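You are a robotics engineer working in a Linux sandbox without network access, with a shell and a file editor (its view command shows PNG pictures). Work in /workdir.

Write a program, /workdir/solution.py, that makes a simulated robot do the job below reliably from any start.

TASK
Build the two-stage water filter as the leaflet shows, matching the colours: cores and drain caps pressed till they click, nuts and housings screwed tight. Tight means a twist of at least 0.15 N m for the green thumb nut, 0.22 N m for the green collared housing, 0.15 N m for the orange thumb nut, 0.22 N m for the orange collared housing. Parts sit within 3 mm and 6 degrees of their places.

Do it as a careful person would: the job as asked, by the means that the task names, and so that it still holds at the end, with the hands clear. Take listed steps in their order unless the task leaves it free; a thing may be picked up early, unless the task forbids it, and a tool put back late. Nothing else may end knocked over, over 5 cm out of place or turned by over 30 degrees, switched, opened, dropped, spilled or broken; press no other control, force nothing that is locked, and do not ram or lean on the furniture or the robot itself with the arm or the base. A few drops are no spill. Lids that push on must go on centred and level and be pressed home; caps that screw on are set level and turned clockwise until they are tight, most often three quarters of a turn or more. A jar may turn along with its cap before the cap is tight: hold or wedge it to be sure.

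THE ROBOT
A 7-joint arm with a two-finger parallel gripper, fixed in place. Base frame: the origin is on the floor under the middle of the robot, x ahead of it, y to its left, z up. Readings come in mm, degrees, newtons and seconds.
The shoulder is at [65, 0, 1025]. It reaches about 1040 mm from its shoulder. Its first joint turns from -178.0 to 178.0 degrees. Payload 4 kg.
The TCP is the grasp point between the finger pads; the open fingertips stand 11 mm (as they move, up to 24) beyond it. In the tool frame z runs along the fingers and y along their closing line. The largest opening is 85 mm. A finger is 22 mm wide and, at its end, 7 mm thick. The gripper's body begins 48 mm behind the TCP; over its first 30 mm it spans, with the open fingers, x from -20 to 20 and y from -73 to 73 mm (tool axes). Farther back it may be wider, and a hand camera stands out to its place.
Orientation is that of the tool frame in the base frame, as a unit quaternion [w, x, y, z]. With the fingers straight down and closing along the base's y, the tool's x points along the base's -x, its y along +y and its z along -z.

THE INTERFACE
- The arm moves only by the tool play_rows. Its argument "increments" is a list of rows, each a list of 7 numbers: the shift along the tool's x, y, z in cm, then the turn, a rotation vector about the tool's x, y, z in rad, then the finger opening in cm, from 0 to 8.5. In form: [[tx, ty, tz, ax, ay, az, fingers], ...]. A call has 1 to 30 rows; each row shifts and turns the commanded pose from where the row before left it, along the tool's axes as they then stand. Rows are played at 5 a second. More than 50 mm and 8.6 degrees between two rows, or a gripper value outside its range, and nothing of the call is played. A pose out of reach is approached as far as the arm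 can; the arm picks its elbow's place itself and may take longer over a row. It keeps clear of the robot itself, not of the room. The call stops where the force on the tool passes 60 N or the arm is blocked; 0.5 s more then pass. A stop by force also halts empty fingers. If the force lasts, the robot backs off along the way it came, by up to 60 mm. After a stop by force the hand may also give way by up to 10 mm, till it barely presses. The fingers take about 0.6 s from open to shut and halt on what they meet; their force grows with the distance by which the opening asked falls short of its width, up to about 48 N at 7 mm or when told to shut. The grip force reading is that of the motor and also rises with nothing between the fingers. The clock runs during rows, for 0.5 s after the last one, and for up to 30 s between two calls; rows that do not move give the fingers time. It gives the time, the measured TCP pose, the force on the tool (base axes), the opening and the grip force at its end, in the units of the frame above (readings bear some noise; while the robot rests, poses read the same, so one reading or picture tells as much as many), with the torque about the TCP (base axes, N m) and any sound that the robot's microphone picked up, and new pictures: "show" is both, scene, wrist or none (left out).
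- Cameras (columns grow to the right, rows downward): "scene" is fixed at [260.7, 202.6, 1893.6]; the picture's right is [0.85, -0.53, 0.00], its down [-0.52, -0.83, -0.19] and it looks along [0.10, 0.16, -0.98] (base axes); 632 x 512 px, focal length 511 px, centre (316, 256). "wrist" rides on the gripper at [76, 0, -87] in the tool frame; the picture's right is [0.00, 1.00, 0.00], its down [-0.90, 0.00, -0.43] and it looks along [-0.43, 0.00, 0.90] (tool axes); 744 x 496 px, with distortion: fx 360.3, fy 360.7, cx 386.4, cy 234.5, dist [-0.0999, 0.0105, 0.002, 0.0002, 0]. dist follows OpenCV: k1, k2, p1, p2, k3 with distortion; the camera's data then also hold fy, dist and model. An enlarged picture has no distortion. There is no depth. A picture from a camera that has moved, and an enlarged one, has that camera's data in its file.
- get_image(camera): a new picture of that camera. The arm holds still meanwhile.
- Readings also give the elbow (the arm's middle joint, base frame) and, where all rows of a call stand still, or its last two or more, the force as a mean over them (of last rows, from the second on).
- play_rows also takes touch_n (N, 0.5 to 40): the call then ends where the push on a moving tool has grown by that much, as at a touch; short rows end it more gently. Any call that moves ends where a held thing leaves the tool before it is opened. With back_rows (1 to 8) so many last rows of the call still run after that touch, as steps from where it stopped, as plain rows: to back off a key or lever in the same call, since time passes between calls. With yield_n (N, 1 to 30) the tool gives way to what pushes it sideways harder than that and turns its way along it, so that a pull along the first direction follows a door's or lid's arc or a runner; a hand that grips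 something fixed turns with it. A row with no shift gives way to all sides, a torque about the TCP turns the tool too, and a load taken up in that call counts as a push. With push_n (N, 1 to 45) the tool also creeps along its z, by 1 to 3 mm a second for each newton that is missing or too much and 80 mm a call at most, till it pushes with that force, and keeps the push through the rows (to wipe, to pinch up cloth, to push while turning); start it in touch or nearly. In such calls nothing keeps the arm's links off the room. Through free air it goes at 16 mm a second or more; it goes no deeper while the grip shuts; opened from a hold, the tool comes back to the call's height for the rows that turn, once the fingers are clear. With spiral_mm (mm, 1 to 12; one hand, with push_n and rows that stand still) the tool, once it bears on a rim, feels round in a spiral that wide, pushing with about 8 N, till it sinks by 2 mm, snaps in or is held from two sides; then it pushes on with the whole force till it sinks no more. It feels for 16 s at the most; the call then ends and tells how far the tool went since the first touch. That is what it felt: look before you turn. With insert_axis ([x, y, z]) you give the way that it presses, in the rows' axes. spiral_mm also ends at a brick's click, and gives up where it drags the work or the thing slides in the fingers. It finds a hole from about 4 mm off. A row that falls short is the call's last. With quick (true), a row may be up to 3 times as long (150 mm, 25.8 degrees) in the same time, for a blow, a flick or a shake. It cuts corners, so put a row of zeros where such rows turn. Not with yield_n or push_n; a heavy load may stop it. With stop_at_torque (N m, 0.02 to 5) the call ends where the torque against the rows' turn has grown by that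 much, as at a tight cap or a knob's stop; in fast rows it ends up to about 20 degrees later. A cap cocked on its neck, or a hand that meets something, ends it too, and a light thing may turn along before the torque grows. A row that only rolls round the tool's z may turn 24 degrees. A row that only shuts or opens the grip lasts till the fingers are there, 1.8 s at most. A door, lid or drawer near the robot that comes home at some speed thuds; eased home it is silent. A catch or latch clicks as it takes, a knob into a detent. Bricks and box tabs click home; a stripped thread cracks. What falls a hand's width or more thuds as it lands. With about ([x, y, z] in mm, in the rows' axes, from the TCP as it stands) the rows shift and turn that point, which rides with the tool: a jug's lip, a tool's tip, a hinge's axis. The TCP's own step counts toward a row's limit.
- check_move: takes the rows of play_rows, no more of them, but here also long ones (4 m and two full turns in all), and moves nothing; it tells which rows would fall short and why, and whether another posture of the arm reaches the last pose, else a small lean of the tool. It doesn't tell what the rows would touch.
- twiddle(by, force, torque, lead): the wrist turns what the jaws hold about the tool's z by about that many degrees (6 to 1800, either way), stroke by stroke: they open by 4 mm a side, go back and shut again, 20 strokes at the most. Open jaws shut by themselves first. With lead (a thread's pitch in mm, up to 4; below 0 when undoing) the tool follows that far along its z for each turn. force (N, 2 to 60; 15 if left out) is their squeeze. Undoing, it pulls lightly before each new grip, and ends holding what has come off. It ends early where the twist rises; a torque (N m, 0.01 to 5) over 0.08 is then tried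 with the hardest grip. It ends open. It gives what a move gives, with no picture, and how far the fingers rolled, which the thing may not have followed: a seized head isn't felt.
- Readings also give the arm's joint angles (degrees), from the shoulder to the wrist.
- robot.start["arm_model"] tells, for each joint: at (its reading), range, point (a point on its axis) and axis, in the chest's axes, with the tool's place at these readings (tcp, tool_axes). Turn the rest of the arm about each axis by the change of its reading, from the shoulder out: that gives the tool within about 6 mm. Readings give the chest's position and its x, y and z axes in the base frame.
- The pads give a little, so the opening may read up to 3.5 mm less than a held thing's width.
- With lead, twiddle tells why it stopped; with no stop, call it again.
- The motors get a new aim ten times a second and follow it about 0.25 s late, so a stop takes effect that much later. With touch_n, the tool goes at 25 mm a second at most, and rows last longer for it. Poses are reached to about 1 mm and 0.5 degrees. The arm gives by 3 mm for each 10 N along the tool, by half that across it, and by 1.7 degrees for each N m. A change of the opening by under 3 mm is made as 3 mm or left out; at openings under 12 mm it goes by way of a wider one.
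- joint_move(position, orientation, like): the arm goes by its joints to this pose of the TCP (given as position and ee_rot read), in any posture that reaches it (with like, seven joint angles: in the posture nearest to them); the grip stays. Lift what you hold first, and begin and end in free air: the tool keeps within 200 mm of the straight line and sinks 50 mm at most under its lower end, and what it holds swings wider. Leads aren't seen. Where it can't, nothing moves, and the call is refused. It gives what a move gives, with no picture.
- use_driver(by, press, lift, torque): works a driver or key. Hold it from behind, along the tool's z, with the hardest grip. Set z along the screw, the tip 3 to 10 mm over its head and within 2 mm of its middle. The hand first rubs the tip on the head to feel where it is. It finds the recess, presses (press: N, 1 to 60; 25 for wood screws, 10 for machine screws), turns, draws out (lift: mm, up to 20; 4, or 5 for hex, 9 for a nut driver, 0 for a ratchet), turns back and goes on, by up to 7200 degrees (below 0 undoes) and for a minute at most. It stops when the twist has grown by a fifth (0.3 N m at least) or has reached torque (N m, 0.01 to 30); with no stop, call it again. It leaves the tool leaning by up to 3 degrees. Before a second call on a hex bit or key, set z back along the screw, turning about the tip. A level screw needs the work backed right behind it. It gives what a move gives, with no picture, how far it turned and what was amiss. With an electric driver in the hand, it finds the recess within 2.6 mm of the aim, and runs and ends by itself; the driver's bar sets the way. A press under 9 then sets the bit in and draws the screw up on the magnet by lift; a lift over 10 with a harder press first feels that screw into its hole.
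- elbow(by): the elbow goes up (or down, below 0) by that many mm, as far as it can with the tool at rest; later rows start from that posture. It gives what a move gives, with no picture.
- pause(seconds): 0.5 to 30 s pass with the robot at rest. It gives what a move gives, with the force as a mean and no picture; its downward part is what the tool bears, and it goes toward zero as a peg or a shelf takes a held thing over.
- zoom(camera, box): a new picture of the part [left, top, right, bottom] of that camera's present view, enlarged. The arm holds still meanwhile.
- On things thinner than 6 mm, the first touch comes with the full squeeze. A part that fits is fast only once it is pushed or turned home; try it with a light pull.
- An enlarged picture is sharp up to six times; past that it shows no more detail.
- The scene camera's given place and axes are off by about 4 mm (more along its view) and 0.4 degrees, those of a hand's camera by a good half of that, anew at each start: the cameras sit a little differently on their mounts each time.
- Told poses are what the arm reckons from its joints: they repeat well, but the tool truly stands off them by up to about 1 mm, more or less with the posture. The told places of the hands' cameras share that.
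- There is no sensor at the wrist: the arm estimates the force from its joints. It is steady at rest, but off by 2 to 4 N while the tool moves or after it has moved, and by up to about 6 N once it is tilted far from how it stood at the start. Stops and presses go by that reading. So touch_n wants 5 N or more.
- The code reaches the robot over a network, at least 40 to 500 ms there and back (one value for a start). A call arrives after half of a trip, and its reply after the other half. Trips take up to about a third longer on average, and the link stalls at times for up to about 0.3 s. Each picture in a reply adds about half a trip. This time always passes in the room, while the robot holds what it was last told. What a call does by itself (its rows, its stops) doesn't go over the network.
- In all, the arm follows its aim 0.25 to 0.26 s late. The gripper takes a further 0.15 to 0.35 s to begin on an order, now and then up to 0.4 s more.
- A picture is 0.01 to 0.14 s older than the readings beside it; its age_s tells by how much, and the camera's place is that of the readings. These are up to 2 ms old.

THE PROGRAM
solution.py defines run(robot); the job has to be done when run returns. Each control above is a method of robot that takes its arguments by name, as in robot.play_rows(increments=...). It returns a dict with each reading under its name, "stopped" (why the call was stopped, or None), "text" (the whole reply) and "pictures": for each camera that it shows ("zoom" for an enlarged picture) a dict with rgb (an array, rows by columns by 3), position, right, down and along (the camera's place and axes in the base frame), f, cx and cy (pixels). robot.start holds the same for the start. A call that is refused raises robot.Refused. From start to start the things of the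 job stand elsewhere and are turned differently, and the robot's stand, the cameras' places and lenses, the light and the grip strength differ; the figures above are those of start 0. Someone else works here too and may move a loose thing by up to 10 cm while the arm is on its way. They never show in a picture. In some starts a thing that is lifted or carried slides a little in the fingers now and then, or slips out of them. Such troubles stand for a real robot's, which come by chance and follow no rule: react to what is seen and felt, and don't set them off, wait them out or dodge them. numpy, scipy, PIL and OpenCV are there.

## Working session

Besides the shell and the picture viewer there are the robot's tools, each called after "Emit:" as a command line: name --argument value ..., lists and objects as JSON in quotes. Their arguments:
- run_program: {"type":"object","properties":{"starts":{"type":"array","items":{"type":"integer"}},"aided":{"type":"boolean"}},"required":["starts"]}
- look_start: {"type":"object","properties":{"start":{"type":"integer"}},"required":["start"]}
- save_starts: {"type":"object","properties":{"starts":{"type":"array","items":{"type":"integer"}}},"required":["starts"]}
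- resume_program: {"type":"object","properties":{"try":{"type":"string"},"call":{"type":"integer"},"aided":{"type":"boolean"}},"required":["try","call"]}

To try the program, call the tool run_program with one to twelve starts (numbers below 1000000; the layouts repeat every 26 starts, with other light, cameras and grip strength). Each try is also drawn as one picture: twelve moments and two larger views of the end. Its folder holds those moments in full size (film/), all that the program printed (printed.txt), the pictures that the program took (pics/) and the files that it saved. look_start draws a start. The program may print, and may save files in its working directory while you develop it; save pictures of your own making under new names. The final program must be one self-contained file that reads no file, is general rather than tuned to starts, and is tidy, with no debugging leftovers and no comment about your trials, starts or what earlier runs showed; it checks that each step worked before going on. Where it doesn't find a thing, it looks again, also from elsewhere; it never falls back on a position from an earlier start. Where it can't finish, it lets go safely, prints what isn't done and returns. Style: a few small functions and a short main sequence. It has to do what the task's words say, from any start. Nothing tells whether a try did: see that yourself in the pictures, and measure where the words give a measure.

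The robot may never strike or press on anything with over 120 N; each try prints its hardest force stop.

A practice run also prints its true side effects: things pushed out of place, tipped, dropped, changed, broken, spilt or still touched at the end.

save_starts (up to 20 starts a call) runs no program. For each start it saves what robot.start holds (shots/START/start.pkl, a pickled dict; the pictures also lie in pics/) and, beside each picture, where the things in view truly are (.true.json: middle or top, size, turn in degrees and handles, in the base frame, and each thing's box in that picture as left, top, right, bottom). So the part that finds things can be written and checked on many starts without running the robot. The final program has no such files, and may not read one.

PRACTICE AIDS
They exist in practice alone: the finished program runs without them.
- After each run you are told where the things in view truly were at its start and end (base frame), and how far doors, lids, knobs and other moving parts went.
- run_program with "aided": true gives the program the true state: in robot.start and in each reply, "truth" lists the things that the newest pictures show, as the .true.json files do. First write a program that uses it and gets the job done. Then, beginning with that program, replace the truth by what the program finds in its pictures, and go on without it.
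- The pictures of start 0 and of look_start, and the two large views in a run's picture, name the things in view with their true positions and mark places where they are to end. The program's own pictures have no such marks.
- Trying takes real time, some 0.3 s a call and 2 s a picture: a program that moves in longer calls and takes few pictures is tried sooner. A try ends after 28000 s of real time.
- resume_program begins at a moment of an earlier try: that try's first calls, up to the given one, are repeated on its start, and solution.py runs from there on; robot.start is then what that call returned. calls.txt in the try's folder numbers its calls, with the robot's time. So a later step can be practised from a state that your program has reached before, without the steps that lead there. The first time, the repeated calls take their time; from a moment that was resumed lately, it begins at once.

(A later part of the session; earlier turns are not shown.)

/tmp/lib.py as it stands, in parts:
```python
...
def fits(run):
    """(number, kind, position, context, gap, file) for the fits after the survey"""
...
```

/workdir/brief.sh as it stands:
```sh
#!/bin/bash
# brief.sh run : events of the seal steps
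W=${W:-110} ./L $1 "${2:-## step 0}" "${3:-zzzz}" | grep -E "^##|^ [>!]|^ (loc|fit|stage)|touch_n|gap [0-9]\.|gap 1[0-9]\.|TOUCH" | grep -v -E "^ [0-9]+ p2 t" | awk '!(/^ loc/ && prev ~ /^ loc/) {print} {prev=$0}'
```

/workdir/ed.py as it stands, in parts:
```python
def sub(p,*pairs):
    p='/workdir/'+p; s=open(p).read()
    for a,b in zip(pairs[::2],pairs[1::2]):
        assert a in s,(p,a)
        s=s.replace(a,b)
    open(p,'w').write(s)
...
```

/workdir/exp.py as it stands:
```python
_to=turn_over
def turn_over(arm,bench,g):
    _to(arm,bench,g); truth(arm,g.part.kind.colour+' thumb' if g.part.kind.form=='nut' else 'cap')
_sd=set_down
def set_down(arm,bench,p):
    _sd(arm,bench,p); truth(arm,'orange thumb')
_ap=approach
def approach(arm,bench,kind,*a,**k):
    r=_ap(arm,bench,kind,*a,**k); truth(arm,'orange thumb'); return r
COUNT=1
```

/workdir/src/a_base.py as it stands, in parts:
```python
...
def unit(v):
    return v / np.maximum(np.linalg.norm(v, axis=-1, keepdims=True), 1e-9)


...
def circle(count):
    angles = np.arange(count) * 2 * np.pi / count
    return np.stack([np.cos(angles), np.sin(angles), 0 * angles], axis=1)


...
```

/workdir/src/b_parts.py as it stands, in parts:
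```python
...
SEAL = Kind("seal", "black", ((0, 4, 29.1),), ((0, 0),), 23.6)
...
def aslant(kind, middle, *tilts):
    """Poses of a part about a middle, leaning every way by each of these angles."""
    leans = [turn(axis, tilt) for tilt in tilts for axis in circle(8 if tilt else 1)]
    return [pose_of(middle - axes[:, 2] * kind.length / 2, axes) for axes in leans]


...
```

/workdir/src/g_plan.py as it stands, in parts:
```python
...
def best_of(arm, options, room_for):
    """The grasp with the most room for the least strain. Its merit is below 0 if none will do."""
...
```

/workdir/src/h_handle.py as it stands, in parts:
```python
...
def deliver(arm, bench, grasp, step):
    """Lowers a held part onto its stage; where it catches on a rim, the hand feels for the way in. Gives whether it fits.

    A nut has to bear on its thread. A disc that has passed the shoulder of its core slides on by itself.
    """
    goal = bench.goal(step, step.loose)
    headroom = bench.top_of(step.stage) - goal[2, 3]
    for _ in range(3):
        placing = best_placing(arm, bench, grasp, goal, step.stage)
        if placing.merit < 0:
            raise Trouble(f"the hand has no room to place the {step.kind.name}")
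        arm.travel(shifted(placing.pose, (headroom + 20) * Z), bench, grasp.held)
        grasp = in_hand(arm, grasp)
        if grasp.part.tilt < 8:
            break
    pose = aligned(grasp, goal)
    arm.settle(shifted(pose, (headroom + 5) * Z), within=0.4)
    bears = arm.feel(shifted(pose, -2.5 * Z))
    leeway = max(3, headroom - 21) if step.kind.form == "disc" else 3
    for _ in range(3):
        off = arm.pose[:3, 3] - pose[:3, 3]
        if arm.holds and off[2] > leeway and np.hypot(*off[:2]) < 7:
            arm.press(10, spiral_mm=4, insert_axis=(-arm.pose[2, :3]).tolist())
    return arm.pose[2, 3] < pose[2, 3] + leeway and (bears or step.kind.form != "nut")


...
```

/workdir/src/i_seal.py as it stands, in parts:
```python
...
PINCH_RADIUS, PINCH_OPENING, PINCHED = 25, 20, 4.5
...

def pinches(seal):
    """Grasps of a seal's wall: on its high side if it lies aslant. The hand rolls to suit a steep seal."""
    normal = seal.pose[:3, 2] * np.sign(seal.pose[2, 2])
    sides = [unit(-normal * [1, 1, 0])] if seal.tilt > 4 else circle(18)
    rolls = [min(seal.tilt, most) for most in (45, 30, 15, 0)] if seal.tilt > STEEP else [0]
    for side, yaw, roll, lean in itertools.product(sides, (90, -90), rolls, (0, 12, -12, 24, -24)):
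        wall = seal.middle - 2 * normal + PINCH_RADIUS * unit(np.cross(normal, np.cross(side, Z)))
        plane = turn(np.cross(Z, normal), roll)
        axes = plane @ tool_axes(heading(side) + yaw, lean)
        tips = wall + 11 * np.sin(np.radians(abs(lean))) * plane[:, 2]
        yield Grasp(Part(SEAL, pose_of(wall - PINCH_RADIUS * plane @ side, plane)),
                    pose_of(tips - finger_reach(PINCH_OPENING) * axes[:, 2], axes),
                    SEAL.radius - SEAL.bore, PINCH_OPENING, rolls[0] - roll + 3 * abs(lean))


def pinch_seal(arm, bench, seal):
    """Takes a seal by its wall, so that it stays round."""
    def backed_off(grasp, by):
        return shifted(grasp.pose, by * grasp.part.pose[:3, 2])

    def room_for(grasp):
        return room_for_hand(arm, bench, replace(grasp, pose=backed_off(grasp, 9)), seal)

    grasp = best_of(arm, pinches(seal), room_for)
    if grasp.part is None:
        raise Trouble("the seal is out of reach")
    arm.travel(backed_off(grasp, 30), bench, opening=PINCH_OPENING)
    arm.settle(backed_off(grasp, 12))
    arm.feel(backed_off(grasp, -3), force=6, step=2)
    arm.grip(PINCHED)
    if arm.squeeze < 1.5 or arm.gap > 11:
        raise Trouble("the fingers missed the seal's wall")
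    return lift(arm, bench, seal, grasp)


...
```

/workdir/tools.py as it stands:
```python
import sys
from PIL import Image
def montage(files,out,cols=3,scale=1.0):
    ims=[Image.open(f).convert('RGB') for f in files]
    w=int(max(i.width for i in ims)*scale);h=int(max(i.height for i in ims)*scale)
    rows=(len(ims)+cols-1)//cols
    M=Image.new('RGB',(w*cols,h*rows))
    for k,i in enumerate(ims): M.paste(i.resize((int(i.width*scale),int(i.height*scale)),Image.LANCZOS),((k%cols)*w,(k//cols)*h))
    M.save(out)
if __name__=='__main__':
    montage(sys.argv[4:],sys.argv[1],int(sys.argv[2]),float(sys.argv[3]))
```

```bash
cd /workdir && W=200 ./brief.sh 052_start110 | sed -n 80,200p; cat src/d_sbench.py
```

```text
 > approach black seal
 > search black seal
 fit 41 black seal [493.5 490.8 757.9] tilt 0.0 moved [1.4 2.6 0. ] 0.0deg share 0.56
 > locate_stray
 loc 42 black seal [495.2 490.3 750.3] tilt 19.3 of 208 share 0.91
 > pinch_seal
 160 p12 t 357.8 [518.4, 494.6, 812.0] gap 19.6 0.1 
 165 p8 {'touch_n': 6} t 364.0 [518.9, 495.4, 783.8] gap 20.0 0.6 
 ! pinch_seal the fingers missed the seal's wall
 > free_hand
 169 p4 t 370.8 [520.2, 495.1, 855.0] gap 14.0 0.1 
 170 p8 t 373.0 [519.9, 494.5, 1011.2] gap 14.0 0.0 
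 171 join 0 t 376.5 [468.2, 439.4, 1011.7] gap 14.0 0.1 
 > take_stock
 loc 43 black seal [452.8 374.9 792.7] tilt 8.6 of 1 share 0.50
 stage None
 > approach black seal
 fit 46 black seal [496.5 490. 749.8] tilt 19.3 moved [ 1.2 -0.2 -0.5] 0.0deg share 0.84
 > pinch_seal
 181 p8 {'touch_n': 6} t 401.2 [519.9, 494.4, 783.9] gap 20.0 0.6 row 8: TOUCH 
 ! pinch_seal the fingers missed the seal's wall
 > free_hand
 185 p4 t 406.4 [518.2, 494.5, 854.0] gap 14.0 0.0 
 186 p9 t 408.6 [518.3, 494.1, 1012.4] gap 14.0 0.1 
 187 join 0 t 411.6 [468.5, 440.2, 1011.8] gap 14.0 0.0 
 > take_stock
 loc 47 black seal [453.3 374.5 792.2] tilt 7.6 of 1 share 0.51
 stage None
 > approach black seal
 fit 50 black seal [497.3 490.6 749.5] tilt 19.3 moved [ 0.9 0.6 -0.3] 0.0deg share 0.86
 > pinch_seal
 193 p18 t 430.0 [519.9, 494.1, 811.5] gap 19.6 0.0 
 198 p8 {'touch_n': 6} t 436.6 [521.3, 495.6, 783.5] gap 19.6 0.0 row 8: TOUCH 
 ! pinch_seal the fingers missed the seal's wall
 > free_hand
 202 p4 t 441.6 [520.2, 494.4, 852.6] gap 15.2 0.1 
 203 p9 t 443.9 [520.6, 493.1, 1007.9] gap 15.2 0.1 
 204 join 0 t 449.7 [469.7, 439.1, 1007.7] gap 15.2 0.0 
 > take_stock
 loc 51 black seal [450.8 377.1 791.2] tilt 13.4 of 1 share 0.46
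 stage None
 > approach black seal
 fit 54 black seal [499. 491.1 749.3] tilt 19.3 moved [ 1.7 0.5 -0.2] 0.0deg share 0.72
 > pinch_seal
 214 p8 {'touch_n': 6} t 471.3 [522.2, 495.3, 782.7] gap 20.5 1.3 
 ! pinch_seal the fingers missed the seal's wall
 > free_hand
 218 p4 t 477.7 [523.6, 496.4, 853.3] gap 14.0 0.1 
 219 p9 t 479.8 [522.4, 496.1, 1002.9] gap 14.0 0.1 
 220 join 0 t 483.2 [469.0, 438.8, 1003.1] gap 14.0 0.1 
 > take_stock
 loc 55 black seal [453.4 374.3 792.7] tilt 7.3 of 1 share 0.52
 stage None
 > approach black seal
 fit 58 black seal [498.9 491.3 749.4] tilt 19.3 moved [-0.1 0.1 0.1] 0.0deg share 0.75
 > pinch_seal
 229 p8 {'touch_n': 6} t 506.4 [522.8, 496.2, 782.4] gap 20.5 0.5 row 8: TOUCH 
 ! pinch_seal the fingers missed the seal's wall
 > free_hand
 233 p4 t 511.6 [522.4, 495.8, 852.9] gap 14.7 0.0 
 234 p9 t 513.7 [522.1, 495.4, 1003.3] gap 14.7 0.0 
 235 join 0 t 516.6 [469.4, 439.1, 1004.1] gap 14.7 0.1 
 > take_stock
 loc 59 black seal [453.2 374.8 792.6] tilt 7.8 of 1 share 0.51
 stage None
 > approach black seal
 fit 62 black seal [500.7 491.3 749.3] tilt 19.3 moved [ 1.8 0.1 -0.1] 0.0deg share 0.80
 > pinch_seal
 245 p8 {'touch_n': 6} t 539.5 [524.5, 496.2, 782.0] gap 20.0 0.2 
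 ! pinch_seal the fingers missed the seal's wall
 > free_hand
 249 p4 t 544.9 [525.0, 497.1, 852.8] gap 13.6 0.1 
 250 p9 t 547.0 [524.9, 495.8, 1000.1] gap 13.6 0.1 
 251 join 0 t 552.7 [470.5, 437.4, 1000.1] gap 13.6 0.1 
 > take_stock
 loc 63 black seal [451.1 377. 791.5] tilt 13.5 of 1 share 0.46
 stage None
 > approach black seal
 fit 66 black seal [502.5 491.7 749.2] tilt 19.3 moved [ 1.8 0.4 -0.1] 0.0deg share 0.80
 > pinch_seal
 260 p8 {'touch_n': 6} t 573.2 [525.9, 495.3, 782.3] gap 20.5 0.1 row 8: TOUCH 
 ! pinch_seal the fingers missed the seal's wall
 > free_hand
 264 p4 t 578.4 [525.3, 496.2, 852.1] gap 14.7 0.0 
 265 p9 t 580.5 [525.1, 495.8, 999.5] gap 14.7 0.1 
 266 join 0 t 583.9 [470.6, 437.0, 999.6] gap 14.7 0.0 
 > free_hand
# ---------------------------------------------------------------- the bench

class Bench:
    """What is known of the table and of everything on it."""
    BOSS_HEIGHT, BOSS_SPACING = 60, 106
    PEG_HEIGHT, PEG_SPACING, STEP_HEIGHT = 18, 92, 21

    def __init__(self, table):
        self.table = table
        self.bosses = {}
        self.leaflet, self.stand, self.pegs = [], [], []
        self.loose, self.built = [], {}
        self.ground = []

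    @property
    def middle(self):
        return sum(self.bosses.values()) / 2

    def goal(self, step, above=0.0):
        return pose_of(self.bosses[step.stage] + (step.height + above) * Z)

    def needs(self, kind):
        return sum(step.kind is kind and step not in self.built for step in leaflet_steps())

    def known(self, kind):
        return [part for part in self.loose if part.kind is kind]

    def parts_on(self, stage):
        return [part for step, part in self.built.items() if step.stage == stage]

    def screens(self, step):
        """What stands on a stage besides the step's own part."""
        boss = Part(BOSS[step.stage], pose_of(self.bosses[step.stage] - BOSS[step.stage].length * Z))
        return [boss] + [part for other, part in self.built.items() if other.stage == step.stage and other != step]

    def top_of(self, stage):
        return max([self.bosses[stage][2]] + [part.pose[2, 3] + part.kind.length for part in self.parts_on(stage)])

    def fixed_blocks(self, without=None):
        """The manifold, the leaflet, the stand and what is built, but for one stage."""
        along = heading(self.bosses["orange"] - self.bosses["green"])
        blocks = [block(self.middle, along, length, width, self.table + height)
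                  for length, width, height in ((115, 50, 5), (87, 33, 44), (112, 15, 40))]
        for stage in set(STAGES) - {without}:
            blocks.append(block(self.bosses[stage], 0, 23, 23, self.bosses[stage][2], 23))
            blocks += [b for part in self.parts_on(stage) for b in part_blocks(part.kind, part.pose)]
        return blocks + self.leaflet + self.stand

    def blocks(self, without=None):
        """All obstacles but one loose part or one stage."""
        return self.fixed_blocks(without) + [b for part in self.loose if part is not without
                                             for b in part_blocks(part.kind, part.pose)]

    def free_spots(self, shoulder):
        """The roomiest places within easy reach, among the things that were seen on the table."""
        grid = self.middle * [1, 1, 0] + [[*at, self.table] for at in itertools.product(range(-330, 331, 22), repeat=2)]
        walls = ConvexHull(np.array(self.ground)[:, :2]).equations
        inside = (grid[:, :2] @ walls[:, :2].T + walls[:, 2]).max(axis=1) < -10
        stretch = np.abs(np.linalg.norm((grid - shoulder)[:, :2], axis=1) - 500)
        worth = np.minimum(distances(grid, self.blocks()), 110) - 0.1 * stretch - 1000 * ~inside
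        spots = []
        for spot in grid[np.argsort(-worth)[:np.sum(worth > 30)]]:
            if all(np.linalg.norm(spot - other) > 60 for other in spots):
                spots.append(spot)
        return spots[:6]

    def in_sight(self, points, eye):
        """Which points no fixed thing hides from the eye."""
        return distances(sight_lines(points, eye, np.geomspace(7, 240, 20)), self.fixed_blocks()).min(axis=1) > 0

    def find_bosses(self, chart):
        found = find_parts(chart, [(kind, kind.rests[0]) for kind in BOSS.values()], self.table)
        for green, orange in itertools.product(*([part for part in found if part.kind is BOSS[s]] for s in STAGES)):
            if abs(np.linalg.norm(green.middle - orange.middle) - self.BOSS_SPACING) < 8:
                self.bosses = {part.kind.colour: carried(part.pose, Z * part.kind.length) for part in (green, orange)}
        return bool(self.bosses)

    def find_leaflet(self, charts):
        """The leaflet's foot is the straight near edge of the large patch of paper behind the manifold."""
        back = np.cross(Z, unit(self.bosses["orange"] - self.bosses["green"]))
        back *= np.sign(back @ self.middle)
        axes, paper = np.column_stack([np.cross(back, Z), back]), []
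        for chart in charts:
            mask = cv2.morphologyEx((chart.masks["paper"] > 0.5).astype(np.uint8), cv2.MORPH_OPEN, chart.square(3))
            _, labels, boxes, centres = cv2.connectedComponentsWithStats(mask)
            large = (boxes[:, 4] * chart.cell ** 2 > 6000) & ((chart.points(centres) - self.middle) @ back > 110)
            paper.append((chart.points(np.argwhere(large[labels] & (labels > 0))[:, ::-1]) - self.middle) @ axes)
        paper = np.concatenate(paper)
        strips = np.rint(paper[:, 0] / 10)
        edge = np.array([[10 * strip, paper[strips == strip, 1].min()] for strip in np.unique(strips)])
        lines = [np.polyfit(*edge[[i, j]].T, 1) for i, j in itertools.combinations(range(len(edge)), 2) if j - i > 3]
        fits = [np.abs(np.polyval(line, edge[:, 0]) - edge[:, 1]) < 3 for line in lines if abs(line[0]) < 0.5]
        if not fits:
            return False
        on_line = max(fits, key=sum)
        line, across = np.polyfit(*edge[on_line].T, 1), edge[on_line, 0]
        first, last = (self.middle + axes @ [u, np.polyval(line, u)] for u in (across[0], across[-1]))
        back, steps = np.cross(Z, unit(last - first)), (0, 10, 20, 35, 50, 70, 100, 130, 200)
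        self.leaflet = [block((first + last) / 2 + back * (near + 100), heading(last - first),
                              np.linalg.norm(last - first) / 2 + 8, 100, self.table + 1.5 * min(far, 175))
                        for near, far in zip(steps, steps[1:])]
        return True

    def find_stand(self, chart, seals):
        """The stand is known by the two seals on its pegs; most of its wood lies behind them."""
        for first, second in itertools.combinations([seal.pose[:3, 3] for seal in seals], 2):
            if abs(np.linalg.norm(second - first) - self.PEG_SPACING) < 6:
                middle, along = (first + second) / 2, heading(second - first)
                back = max((turn(Z, along + side)[:, 0] for side in (-90, 90)), key=lambda back: sample(
                    chart.masks["wood"], chart.cells(middle + back * np.arange(45, 90, 3)[:, None])).mean())
                self.pegs = self.pegs or [first.copy(), second.copy()]
                self.stand = [block(middle + back * 27, along, 81, 66, self.table + 6),
                              block(middle + back * 67, along, 81, 26, self.table + 25),
                              *(block(peg, 0, 25, 25, self.table + self.STEP_HEIGHT, 25) for peg in (first, second))]

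    def observe(self, chart, odd=()):
        """Brings the loose parts up to date. Kinds in odd are sought in unusual positions too."""
        def in_sight(points):
            return self.in_sight(points, chart.view.eye)

        def off_stages(points):
            return np.min([np.linalg.norm((points - top)[:, :2], axis=1) for top in self.bosses.values()], axis=0) > 50

        seals = find_parts(chart, [(SEAL, SEAL.rests[0])], self.table + self.PEG_HEIGHT, off_stages)
        self.find_stand(chart, seals)
        gone = [part for part in self.loose if self.is_gone(chart, part)]
        odd = {*odd, *(part.kind for part in self.loose if abs(part.tilt - part.kind.rests[0][0]) > 30)}
        found = seals + find_parts(chart, [(kind, kind.rests[0]) for kind in LOOSE], self.table, in_sight)
        found += find_parts(chart, [(kind, rest) for kind in odd for rest in kind.rests[1:]], self.table, in_sight)
        self.loose = found + [old for old in self.loose if old not in gone and not any(map(old.overlaps, found))]
        self.ground += [part.middle for part in found]
        return found

    def suspects(self, chart, kind):
        """What is left on an observed chart that may be a part lying aslant or on top of something."""
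        def off_leaflet(points):
            return distances(points, self.leaflet) > 0

        known = [part.middle for part in self.loose + list(self.built.values()) if part.kind.colour == kind.colour]
        known += [top for stage, top in self.bosses.items() if stage == kind.colour]
        leaning = [(tilt, kind.radius * np.sin(np.radians(tilt))) for tilt in (20, 40, 60) if kind is SEAL]
        guesses = guess_parts(chart, [(kind, rest) for rest in (*kind.rests, *leaning)], self.table, off_leaflet)
        return [guess for guess in guesses if all(
            np.linalg.norm(chart.cells(guess.middle) - chart.cells(point)) * chart.cell > 22 for point in known)]

    def is_gone(self, chart, part):
        """Whether a part's place is in plain view and bare of its colour."""
        if not (chart.view.shows(hull_points(part.kind, part.pose), 50).all()
                and self.in_sight(part.middle[None], chart.view.eye)[0]):
            return False
        cover = chart.cover(part.kind, part.pose) > 0
        return cover.any() and chart.masks[part.kind.mask][cover].mean() < 0.35
```

```bash
cd /workdir && cat src/b_parts.py src/c_wfind.py; ls runs/052_start110 | head -80
```

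```text
# ---------------------------------------------------------------- the parts

@dataclass(frozen=True)
class Kind:
    """A sort of part. Solids and glass are cylinders (from, to, radius) along its axis.

    bore is the radius of the hole through its first solid, and rests are the ways in which it
    can lie on a table: (tilt of its axis, height of its origin).
    """
    form: str
    colour: str
    solids: tuple
    rests: tuple
    bore: float = 0.0
    glass: tuple = ()

    @property
    def name(self):
        return f"{self.colour} {self.form}"

    @property
    def mask(self):
        return "thin black" if self.form == "seal" else self.colour

    @property
    def length(self):
        return max(solid[1] for solid in self.solids)

    @property
    def radius(self):
        return max(solid[2] for solid in self.solids)


def puck(form, colour, height, radius, bore):
    return Kind(form, colour, ((0, height, radius),), ((0, 0), (90, radius - 0.5)), bore)


STAGES = ("green", "orange")
DISC = {colour: puck("disc", colour, height, 18.5, 7.0)
        for colour, height in (("white", 10), ("black", 10), ("blue", 11), ("yellow", 8))}
NUT = {colour: puck("nut", colour, 11, 14.9, 4.8) for colour in STAGES}
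FELT = DISC["white"]
CAP = puck("cap", "red", 14, 10.5, 0)
SEAL = Kind("seal", "black", ((0, 4, 29.1),), ((0, 0),), 23.6)
BOSS = {colour: Kind("boss", colour, ((0, 16, 22.5),), ((0, 44),), 6.4) for colour in STAGES}
CORE = {colour: Kind("core", colour, ((0.5, 12, 5.5), (12, 15, 18.5), (15, 62, 6.0), (63, 77.5, 3.9)), ((103, 21),))
        for colour in STAGES}
HOUSING = {colour: Kind("housing", colour, ((0, 16, 28.8), (90, 98, 5.9)), ((92, 29), (0, 0)), 23.5, ((16, 90, 26.7),))
           for colour in STAGES}
STACKS = {"green": ("white", "black", "white", "black", "white"),
          "orange": ("yellow", "blue", "blue", "blue", "yellow")}
LOOSE = (*HOUSING.values(), *CORE.values(), *DISC.values(), *NUT.values(), CAP, SEAL)


@dataclass(frozen=True)
class Step:
    """A part and its place: its height above the top of its stage's boss, and how much higher it lies while loose."""
    stage: str
    kind: Kind
    height: float
    loose: float = 0.0

    def __str__(self):
        return f"the {self.kind.name} of the {self.stage} stage"


def leaflet_steps():
    def stacked(stage, layers):
        return 3 + sum(DISC[colour].length for colour in STACKS[stage][:layers])

    return [*(Step(stage, SEAL, -16, 9) for stage in STAGES),
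            *(Step(stage, CORE[stage], -12, 3) for stage in STAGES),
            *(Step(stage, DISC[STACKS[stage][layer]], stacked(stage, layer)) for layer in range(5) for stage in STAGES),
            *(Step(stage, NUT[stage], stacked(stage, 5), 60 - stacked(stage, 5)) for stage in STAGES),
            *(Step(stage, HOUSING[stage], -12, 6) for stage in STAGES),
            *(Step(stage, CAP, 77, 1) for stage in STAGES)]


@dataclass(eq=False)
class Part:
    kind: Kind
    pose: np.ndarray
    score: float = 1.0

    @property
    def middle(self):
        return carried(self.pose, Z * self.kind.length / 2)

    @property
    def tilt(self):
        return angle_between(self.pose[:3, 2], Z)

    def overlaps(self, other):
        """Whether the two must be one and the same part."""
        reach = max(1.6 * self.kind.radius, self.kind.length)
        return other.kind is self.kind and np.linalg.norm(other.middle - self.middle) < reach


def centred(kind, place, level, rest, towards):
    """The pose of a part that rests on a level with the middle of its widest piece over a place."""
    low, high, _ = max(kind.solids, key=lambda solid: solid[2])
    axes = turn(Z, towards) @ turn(Y, rest[0])
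    return pose_of([*(place - axes[:, 2] * (low + high) / 2)[:2], level + rest[1]], axes)


def aslant(kind, middle, *tilts):
    """Poses of a part about a middle, leaning every way by each of these angles."""
    leans = [turn(axis, tilt) for tilt in tilts for axis in circle(8 if tilt else 1)]
    return [pose_of(middle - axes[:, 2] * kind.length / 2, axes) for axes in leans]


def hull_points(kind, pose, margin=0.0):
    return carried(pose, np.concatenate([circle(12) * (r + margin) + Z * height
                                         for low, high, r in kind.solids + kind.glass
                                         for height in (low - margin, high + margin)]))
# ---------------------------------------------------------------- finding parts

class Chart:
    """A view redrawn as a map of the table round a point, with a mask for each colour."""
    CELLS = 800

    def __init__(self, view, focus):
        self.view, self.level = view, focus[2]
        self.cell = 2.4 * np.linalg.norm(focus - view.eye) / self.CELLS
        self.corner = focus[:2] - self.cell * self.CELLS / 2
        grid = self.points(np.dstack(np.meshgrid(np.arange(self.CELLS), np.arange(self.CELLS))))
        self.framed = view.frames(grid)
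        rgb = sample(view.rgb, view.project(grid)).astype(np.float32)
        layers = _, saturation, value = hsv_layers(rgb)
        self.masks = {colour: hue_mask(layers, colour) * self.framed for colour in HUES}
        red, _, blue = cv2.split(np.log(cv2.GaussianBlur(rgb, (0, 0), 1.2) + 4))
        pale = self.framed & (saturation < 0.3) & (value > 50)
        warmth = red - blue - (np.percentile((red - blue)[pale], 20) if pale.any() else 0)
        lighter, darker, dark_lines = (cv2.morphologyEx(np.log(value + 4), way, self.square(side)) for way, side in (
            (cv2.MORPH_TOPHAT, 44), (cv2.MORPH_BLACKHAT, 44), (cv2.MORPH_BLACKHAT, 13)))
        plain = ramp(warmth, 0.05, 0.06) * ramp(-saturation, -0.42, 0.1) * self.framed
        self.masks["white"] = plain * ramp(lighter, 0.2, 0.12)
        self.masks["black"] = plain * ramp(darker, 0.38, 0.2)
        dull = ramp(warmth, 0, 0.06) * (saturation < 0.65) * self.framed
        self.masks["thin black"] = dull * ramp(dark_lines, 0.25, 0.2)
        self.masks["paper"] = pale * ramp(warmth, 0.12, 0.04) * (value > np.median(value[self.framed]))
        self.masks["wood"] = self.framed * ramp(warmth, 0.5, 0.1)

    def wipe(self, part):
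        for name in {part.kind.mask, part.kind.colour}:
            self.masks[name] *= 1 - self.cover(part.kind, part.pose, 7)

    def square(self, side):
        return np.ones((int(side / self.cell) | 1,) * 2, np.uint8)

    def points(self, cells):
        flat = self.corner + np.asarray(cells) * self.cell
        return np.concatenate([flat, np.full_like(flat[..., :1], self.level)], axis=-1)

    def cells(self, points):
        """Where points show on the map."""
        eye = self.view.eye
        flat = eye[:2] + (points[..., :2] - eye[:2]) * (eye[2] - self.level) / np.maximum(eye[2] - points[..., 2:], 1)
        return (flat - self.corner) / self.cell

    def behind(self, cell, z):
        """The point at height z that shows in a cell."""
        eye = self.view.eye
        return eye + (self.points(cell) - eye) * (eye[2] - z) / (eye[2] - self.level)

    def silhouette(self, kind, pose):
        """The coloured area of a part as a small image, and the cell of that image's corner."""
        spokes = circle(20)
        cells = self.cells(hull_points(kind, pose, 5))
        corner = np.floor(cells.min(axis=0)).astype(int)
        image = np.zeros(np.ceil(cells.max(axis=0) - corner).astype(int)[::-1] + 1, np.uint8)

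        def area(radius, *heights):
            outline = self.cells(carried(pose, np.concatenate([spokes * radius + Z * h for h in heights]))) - corner
            return cv2.fillConvexPoly(0 * image, cv2.convexHull((outline * 16).astype(np.int32)), 1, shift=4) > 0

        eye = carried(np.linalg.inv(pose), self.view.eye)[2]
        for body in sorted(kind.solids + kind.glass, key=lambda body: -max(body[0] - eye, eye - body[1])):
            low, high, radius = body
            image[area(radius - self.cell / 2, low, high)] = body not in kind.glass
            if kind.bore and low == 0:
                image[area(kind.bore, low) & area(kind.bore, high)] = 0
        return image, corner

    def cover(self, kind, pose, widened=0):
        """Which cells a part colours."""
        image, corner = self.silhouette(kind, pose)
        return window(cv2.dilate(image, self.square(widened)), -corner, self.framed.shape)


def window(image, corner, shape):
    return cv2.warpAffine(image, np.array([[1.0, 0, -corner[0]], [0, 1, -corner[1]]]), tuple(map(int, shape[::-1])))


def best_match(chart, mask, box, kind, pose):
    """Slides a part's silhouette over a box of the mask: how well it fits where it fits best, and the pose there."""
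    image, corner = chart.silhouette(kind, pose)
    halo = cv2.dilate(image, chart.square(9)) - image
    weights = (image / image.sum() - halo / halo.sum()).astype(np.float32)
    first = box[:2] - np.rint(ndimage.center_of_mass(image)[::-1]).astype(int)
    scores = cv2.matchTemplate(window(mask, first, box[:1:-1] + image.shape), weights, cv2.TM_CCORR)
    _, score, _, place = cv2.minMaxLoc(scores)
    origin = chart.behind(chart.cells(pose[:3, 3]) + first + place - corner, pose[2, 3])
    return score, image.sum(), pose_of(origin, pose[:3, :3])


def refit(view, part, spread=2.0):
    """Lays a part that rests on a level top onto its edges; the score is the share of them that show."""
    turns = [2 * spread * Z] if part.tilt > 45 else []
    return Part(part.kind, *fit(view, part.kind, part.pose, [spread * X, spread * Y], turns))


def explain_patch(chart, mask, patch, box, guesses, level):
    """Yields the parts whose silhouettes, one after the other, fit a patch of a mask best."""
    centre = box[:2] + box[2:] / 2
    while patch.sum() * chart.cell ** 2 > 180:
        options = [(kind, centred(kind, chart.behind(centre, level + rest[1]), level, rest, towards))
                   for kind, rest in guesses for towards in (range(0, 360, 10) if rest[0] else [0])]
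        for keep in (10, 1):
            matches = [(*best_match(chart, mask, box, kind, pose), kind) for kind, pose in options]
            matches.sort(key=lambda match: -match[0] * min(1, match[1] / patch.sum()) ** 0.2)
            options = [(kind, pose) for _, _, pose, kind in matches[:keep]]
        score, _, pose, kind = matches[0]
        if score < 0.52:
            return
        mask, patch = (image * (1 - chart.cover(kind, pose, 7)) for image in (mask, patch))
        yield Part(kind, pose, score)


def right_way_round(chart, part):
    """Only its nipple tells on which side of its collar a housing's glass lies, if the collar is seen edge on."""
    if not part.kind.glass or angle_between(chart.view.eye - part.middle, part.pose[:3, 2]) > 112:
        return True
    nipple = carried(part.pose, (part.kind.length - 3) * Z) + np.concatenate([2 * circle(6), 6 * circle(10)])
    return sample(chart.masks[part.kind.colour], chart.cells(nipple)).max() > 0.4


def guess_parts(chart, guesses, level, allowed):
    """Yields what looks like a part, out of guesses (kind, rest), in the allowed places of a level top."""
    for name in dict.fromkeys(kind.mask for kind, _ in guesses):
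        mask, alike = chart.masks[name], [guess for guess in guesses if guess[0].mask == name]
        patches = cv2.dilate((mask > 0.5).astype(np.uint8), chart.square(5))
        _, labels, boxes, _ = cv2.connectedComponentsWithStats(patches)
        for label, (*box, area) in enumerate(boxes):
            if not label or area * chart.cell ** 2 < 250 or max(box[2:]) * chart.cell > 400:
                continue
            patch = mask * (labels == label)
            if allowed(chart.points(np.argwhere(patch > 0.5)[::12, ::-1])).sum() * 12 * chart.cell ** 2 < 150:
                continue
            for guess in explain_patch(chart, mask, patch, np.array(box), alike, level):
                shown = chart.view.shows(hull_points(guess.kind, guess.pose)).mean()
                if shown > 0.9 and allowed(guess.middle[None])[0]:
                    yield guess


def find_parts(chart, guesses, level, allowed=lambda points: np.ones(len(points), bool)):
    """The guessed parts whose edges the picture bears out. They are wiped off the chart."""
    found = []
    for guess in guess_parts(chart, guesses, level, allowed):
        part = refit(chart.view, guess)
        if part.score > 0.75 and part.score + guess.score > 1.54 and right_way_round(chart, part) \
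                and not any(map(part.overlaps, found)):
            found.append(part)
            chart.wipe(part)
    return found
calls.txt
film
film.png
fit_001.jpg
fit_002.jpg
fit_003.jpg
fit_004.jpg
fit_005.jpg
fit_006.jpg
fit_007.jpg
fit_008.jpg
fit_009.jpg
fit_010.jpg
fit_011.jpg
fit_012.jpg
fit_013.jpg
fit_014.jpg
fit_015.jpg
fit_016.jpg
fit_017.jpg
fit_018.jpg
fit_019.jpg
fit_020.jpg
fit_021.jpg
fit_022.jpg
fit_023.jpg
fit_024.jpg
fit_025.jpg
fit_026.jpg
fit_027.jpg
fit_028.jpg
fit_029.jpg
fit_030.jpg
fit_031.jpg
fit_032.jpg
fit_033.jpg
fit_034.jpg
fit_035.jpg
fit_036.jpg
fit_037.jpg
fit_038.jpg
fit_039.jpg
fit_040.jpg
fit_041.jpg
fit_042.jpg
fit_043.jpg
fit_044.jpg
fit_045.jpg
fit_046.jpg
fit_047.jpg
fit_048.jpg
fit_049.jpg
fit_050.jpg
fit_051.jpg
fit_052.jpg
fit_053.jpg
fit_054.jpg
fit_055.jpg
fit_056.jpg
fit_057.jpg
fit_058.jpg
fit_059.jpg
fit_060.jpg
fit_061.jpg
fit_062.jpg
fit_063.jpg
fit_064.jpg
fit_065.jpg
fit_066.jpg
log.txt
pics
printed.txt
solution.py
state_00.pkl
state_01.pkl
```

```bash
cd /workdir && python3 tools.py /tmp/m.png 2 0.8 runs/052_start110/fit_023.jpg runs/052_start110/fit_037.jpg runs/052_start110/fit_042.jpg runs/052_start110/fit_066.jpg
```

```text
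(no output)
```

View /tmp/m.png

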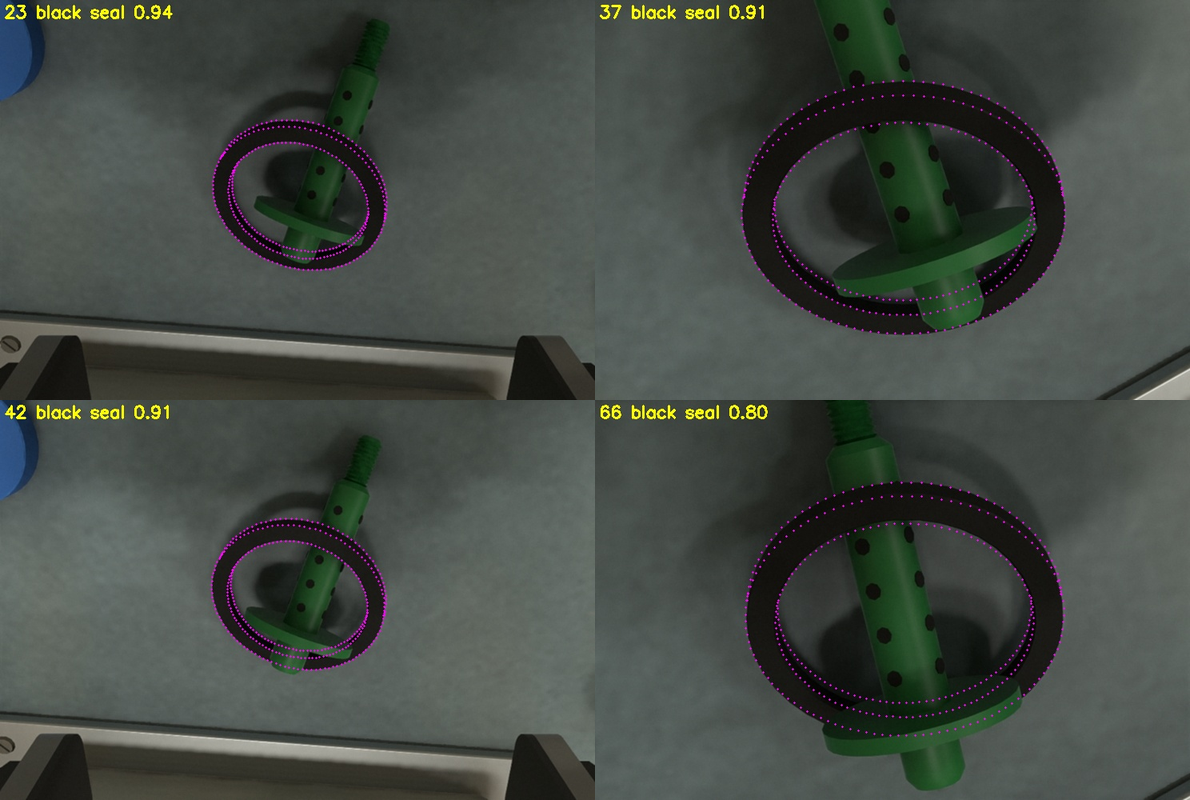

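```bash
cd /workdir && grep -h "< pinch_seal" runs/05[012]*/log.txt | awk '{print $4}' | sort -n | uniq -c | head -40; cat src/a_base.py | sed -n 1,97p; cat ed.py
```

```text
      1 1.0
     10 1.1
      8 1.2
      1 1.3
      1 1.4
      2 1.5
      2 1.6
      1 1.7
      2 3.4
      3 3.6
      3 3.7
      5 3.8
      8 3.9
      8 4.0
     17 4.1
      1 4.5
"""Builds the two-stage water filter shown on the leaflet.

Lengths are in mm and angles in degrees. A pose is a 4x4 matrix. Every part is a solid of
revolution: its pose has its origin in the middle of its lower end and its z along its axis.
"""
import contextlib
import copy
import functools
import itertools
from dataclasses import dataclass, replace

import cv2
import numpy as np
from scipy import ndimage, optimize
from scipy.spatial import ConvexHull
from scipy.spatial.transform import Rotation

X, Y, Z = np.eye(3)


class Trouble(Exception):
    """A step did not work out."""


# ---------------------------------------------------------------- geometry

def unit(v):
    return v / np.maximum(np.linalg.norm(v, axis=-1, keepdims=True), 1e-9)


def wrap(angle):
    return (angle + 180) % 360 - 180


def heading(v):
    return np.degrees(np.arctan2(v[1], v[0]))


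def angle_between(a, b):
    return np.degrees(np.arccos(np.clip(unit(a) @ unit(b), -1, 1)))


def turn(axis, degrees):
    return cv2.Rodrigues(unit(axis) * np.radians(degrees))[0]


def pose_of(position, axes=np.eye(3)):
    pose = np.eye(4)
    pose[:3, :3], pose[:3, 3] = axes, position
    return pose


def carried(pose, points):
    return points @ pose[:3, :3].T + pose[:3, 3]


def shifted(pose, by):
    return pose_of(pose[:3, 3] + by, pose[:3, :3])


def swung(pose, rotation, pivot):
    return pose_of(pivot + rotation @ (pose[:3, 3] - pivot), rotation @ pose[:3, :3])


def angle_apart(a, b):
    return np.degrees(np.arccos(np.clip((np.sum(a[:3, :3] * b[:3, :3]) - 1) / 2, -1, 1)))


def between(start, goal, step):
    """Poses on the straight way from start to goal, at most a step and 8 degrees apart."""
    shift, spin = goal[:3, 3] - start[:3, 3], Rotation.from_matrix(goal[:3, :3] @ start[:3, :3].T).as_rotvec()
    count = int(max(np.linalg.norm(shift) / step, angle_apart(start, goal) / 8)) + 1
    return [pose_of(start[:3, 3] + shift * share, Rotation.from_rotvec(spin * share).as_matrix() @ start[:3, :3])
            for share in np.arange(1, count + 1) / count]


def tool_axes(yaw, lean=0.0, roll=0.0):
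    """Fingers down with the camera's side towards yaw; lean swings the fingertips to that side, roll to its left."""
    return turn(Z, yaw) @ turn(X, 180 + roll) @ turn(Y, lean)


def yaw_lean_roll(pose):
    yaw, roll = heading(pose[:3, 1]) + 90, -np.degrees(np.arcsin(pose[2, 1]))
    ahead, _, down = pose[:3, 2] @ tool_axes(yaw, 0, roll)
    return yaw, np.degrees(np.arctan2(ahead, down)), roll


def circle(count):
    angles = np.arange(count) * 2 * np.pi / count
    return np.stack([np.cos(angles), np.sin(angles), 0 * angles], axis=1)


def finger_reach(opening):
    """How far the fingertips stand beyond the TCP."""
    return np.interp(opening, [0, 11, 22, 37, 48, 58, 72, 85], [24.4, 24.4, 24.2, 22.9, 21.4, 19.4, 15.7, 10.8])


def sub(p,*pairs):
    p='/workdir/'+p; s=open(p).read()
    for a,b in zip(pairs[::2],pairs[1::2]):
        assert a in s,(p,a)
        s=s.replace(a,b)
    open(p,'w').write(s)
def cut(p,first,last,new):
    p='/workdir/'+p; s=open(p).read(); a=s.index(first); b=s.index(last,a+1) if last else len(s)
    open(p,'w').write(s[:a]+new+s[b:])
```

```bash
cd /workdir && python3 - <<'E'
from ed import *
sub('src/i_seal.py','''def pinches(seal):
    """Grasps of a seal's wall: on its high side if it lies aslant. The hand rolls to suit a steep seal."""
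    normal = seal.pose[:3, 2] * np.sign(seal.pose[2, 2])
    sides = [unit(-normal * [1, 1, 0])] if seal.tilt > 4 else circle(18)
''','''def pinches(seal, anywhere):
    """Grasps of a seal's wall, anywhere or only on its high side. The hand rolls to suit a steep seal."""
    normal = seal.pose[:3, 2] * np.sign(seal.pose[2, 2])
    high = unit(-normal * [1, 1, 0])
    sides = circle(18) if anywhere else [high]
''','''                    SEAL.radius - SEAL.bore, PINCH_OPENING, rolls[0] - roll + 3 * abs(lean))
''','''                    SEAL.radius - SEAL.bore, PINCH_OPENING,
                    rolls[0] - roll + 3 * abs(lean) + seal.tilt * (1 - side @ high))
''','''    """Takes a seal by its wall, so that it stays round."""
''','''    """Takes a seal by its wall, so that it stays round; one that lies aslant by its high side if there is room."""
''','''    grasp = best_of(arm, pinches(seal), room_for)
''','''    grasp = best_of(arm, pinches(seal, anywhere=seal.tilt < 4), room_for)
    if grasp.merit < 0.5:
        grasp = best_of(arm, pinches(seal, anywhere=True), room_for)
''')
E
echo "COUNT=3" > exp.py; python3 build.py exp.py runs/052_start110/state_01.pkl; awk 'length>120{print FILENAME": "FNR}' src/*.py
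```

```text
resume at call 135
src/h_handle.py: 164
```

```bash
cd /workdir && python3 - <<'E'
from ed import *
sub('src/h_handle.py','''"""Lowers a held part onto its stage; where it catches on a rim, the hand feels for the way in. Gives whether it fits.''','''"""Lowers a held part onto its stage, feeling for the way in where it catches on a rim. Gives whether it fits.''')
E
python3 build.py exp.py runs/052_start110/state_01.pkl; awk 'length>120{print FILENAME": "FNR}' src/*.py
```

```text
resume at call 135
```

Emit:
resume_program --try "052_start110" --call 135

```text
start 110: the program ran to its end; ended at 714 s after 181 calls; force stops 0; side effects: none; picture: runs/054_start110/film.png
truly, at the start (base frame, mm): housing seal middle [535.0, 228.0, 760.0], turned -46.0 degrees; white felt pad middle [374.0, 555.0, 745.0], turned -147.0 degrees; black carbon disc middle [85.0, 716.0, 745.0], turned -40.0 degrees; white felt pad middle [379.0, 281.0, 745.0], turned -114.0 degrees; black carbon disc middle [181.0, 776.0, 745.0], turned 179.0 degrees; white felt pad middle [348.0, 665.0, 745.0], turned 102.0 degrees; housing seal middle [599.0, 162.0, 760.0], turned -46.0 degrees; yellow strainer disc middle [96.0, 561.0, 744.0], turned -8.0 degrees; blue softener ring middle [449.0, 592.0, 746.0], turned -59.0 degrees; blue softener ring middle [305.0, 365.0, 746.0], turned -43.0 degrees; blue softener ring middle [289.0, 603.0, 746.0], turned -20.0 degrees; yellow strainer disc middle [218.0, 395.0, 744.0], turned -29.0 degrees; green core tube middle [507.0, 502.0, 752.0], turned -46.0 degrees; green thumb nut middle [569.0, 371.0, 745.0], turned -117.0 degrees; green collared housing middle [747.0, 354.0, 768.0], turned 121.0 degrees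; red drain cap middle [255.0, 347.0, 747.0], turned 161.0 degrees
truly, at the end (base frame, mm): housing seal middle [451.0, 376.0, 786.0], turned -117.0 degrees; white felt pad middle [374.0, 555.0, 745.0], turned -147.0 degrees; black carbon disc middle [85.0, 716.0, 745.0], turned -40.0 degrees; white felt pad middle [379.0, 281.0, 745.0], turned -114.0 degrees; black carbon disc middle [181.0, 776.0, 745.0], turned 179.0 degrees; white felt pad middle [348.0, 665.0, 745.0], turned 102.0 degrees; housing seal middle [377.0, 451.0, 786.0], turned -42.0 degrees; yellow strainer disc middle [96.0, 561.0, 744.0], turned -8.0 degrees; blue softener ring middle [305.0, 365.0, 746.0], turned -43.0 degrees; blue softener ring middle [289.0, 603.0, 746.0], turned -20.0 degrees; yellow strainer disc middle [218.0, 395.0, 744.0], turned -29.0 degrees; green core tube middle [376.0, 451.0, 827.0], turned -180.0 degrees; green thumb nut middle [569.0, 371.0, 745.0], turned -117.0 degrees; green collared housing middle [747.0, 354.0, 768.0], turned 121.0 degrees; red drain cap middle [255.0, 347.0, 747.0], turned 161.0 degrees; orange core tube middle [451.0, 376.0, 827.0], turned -66.0 degrees
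Trouble with the black seal of the orange stage: the fingers missed the seal's wall.
Trouble with the black seal of the orange stage: the fingers missed the seal's wall.
Trouble with the black seal of the orange stage: the fingers missed the seal's wall.
```

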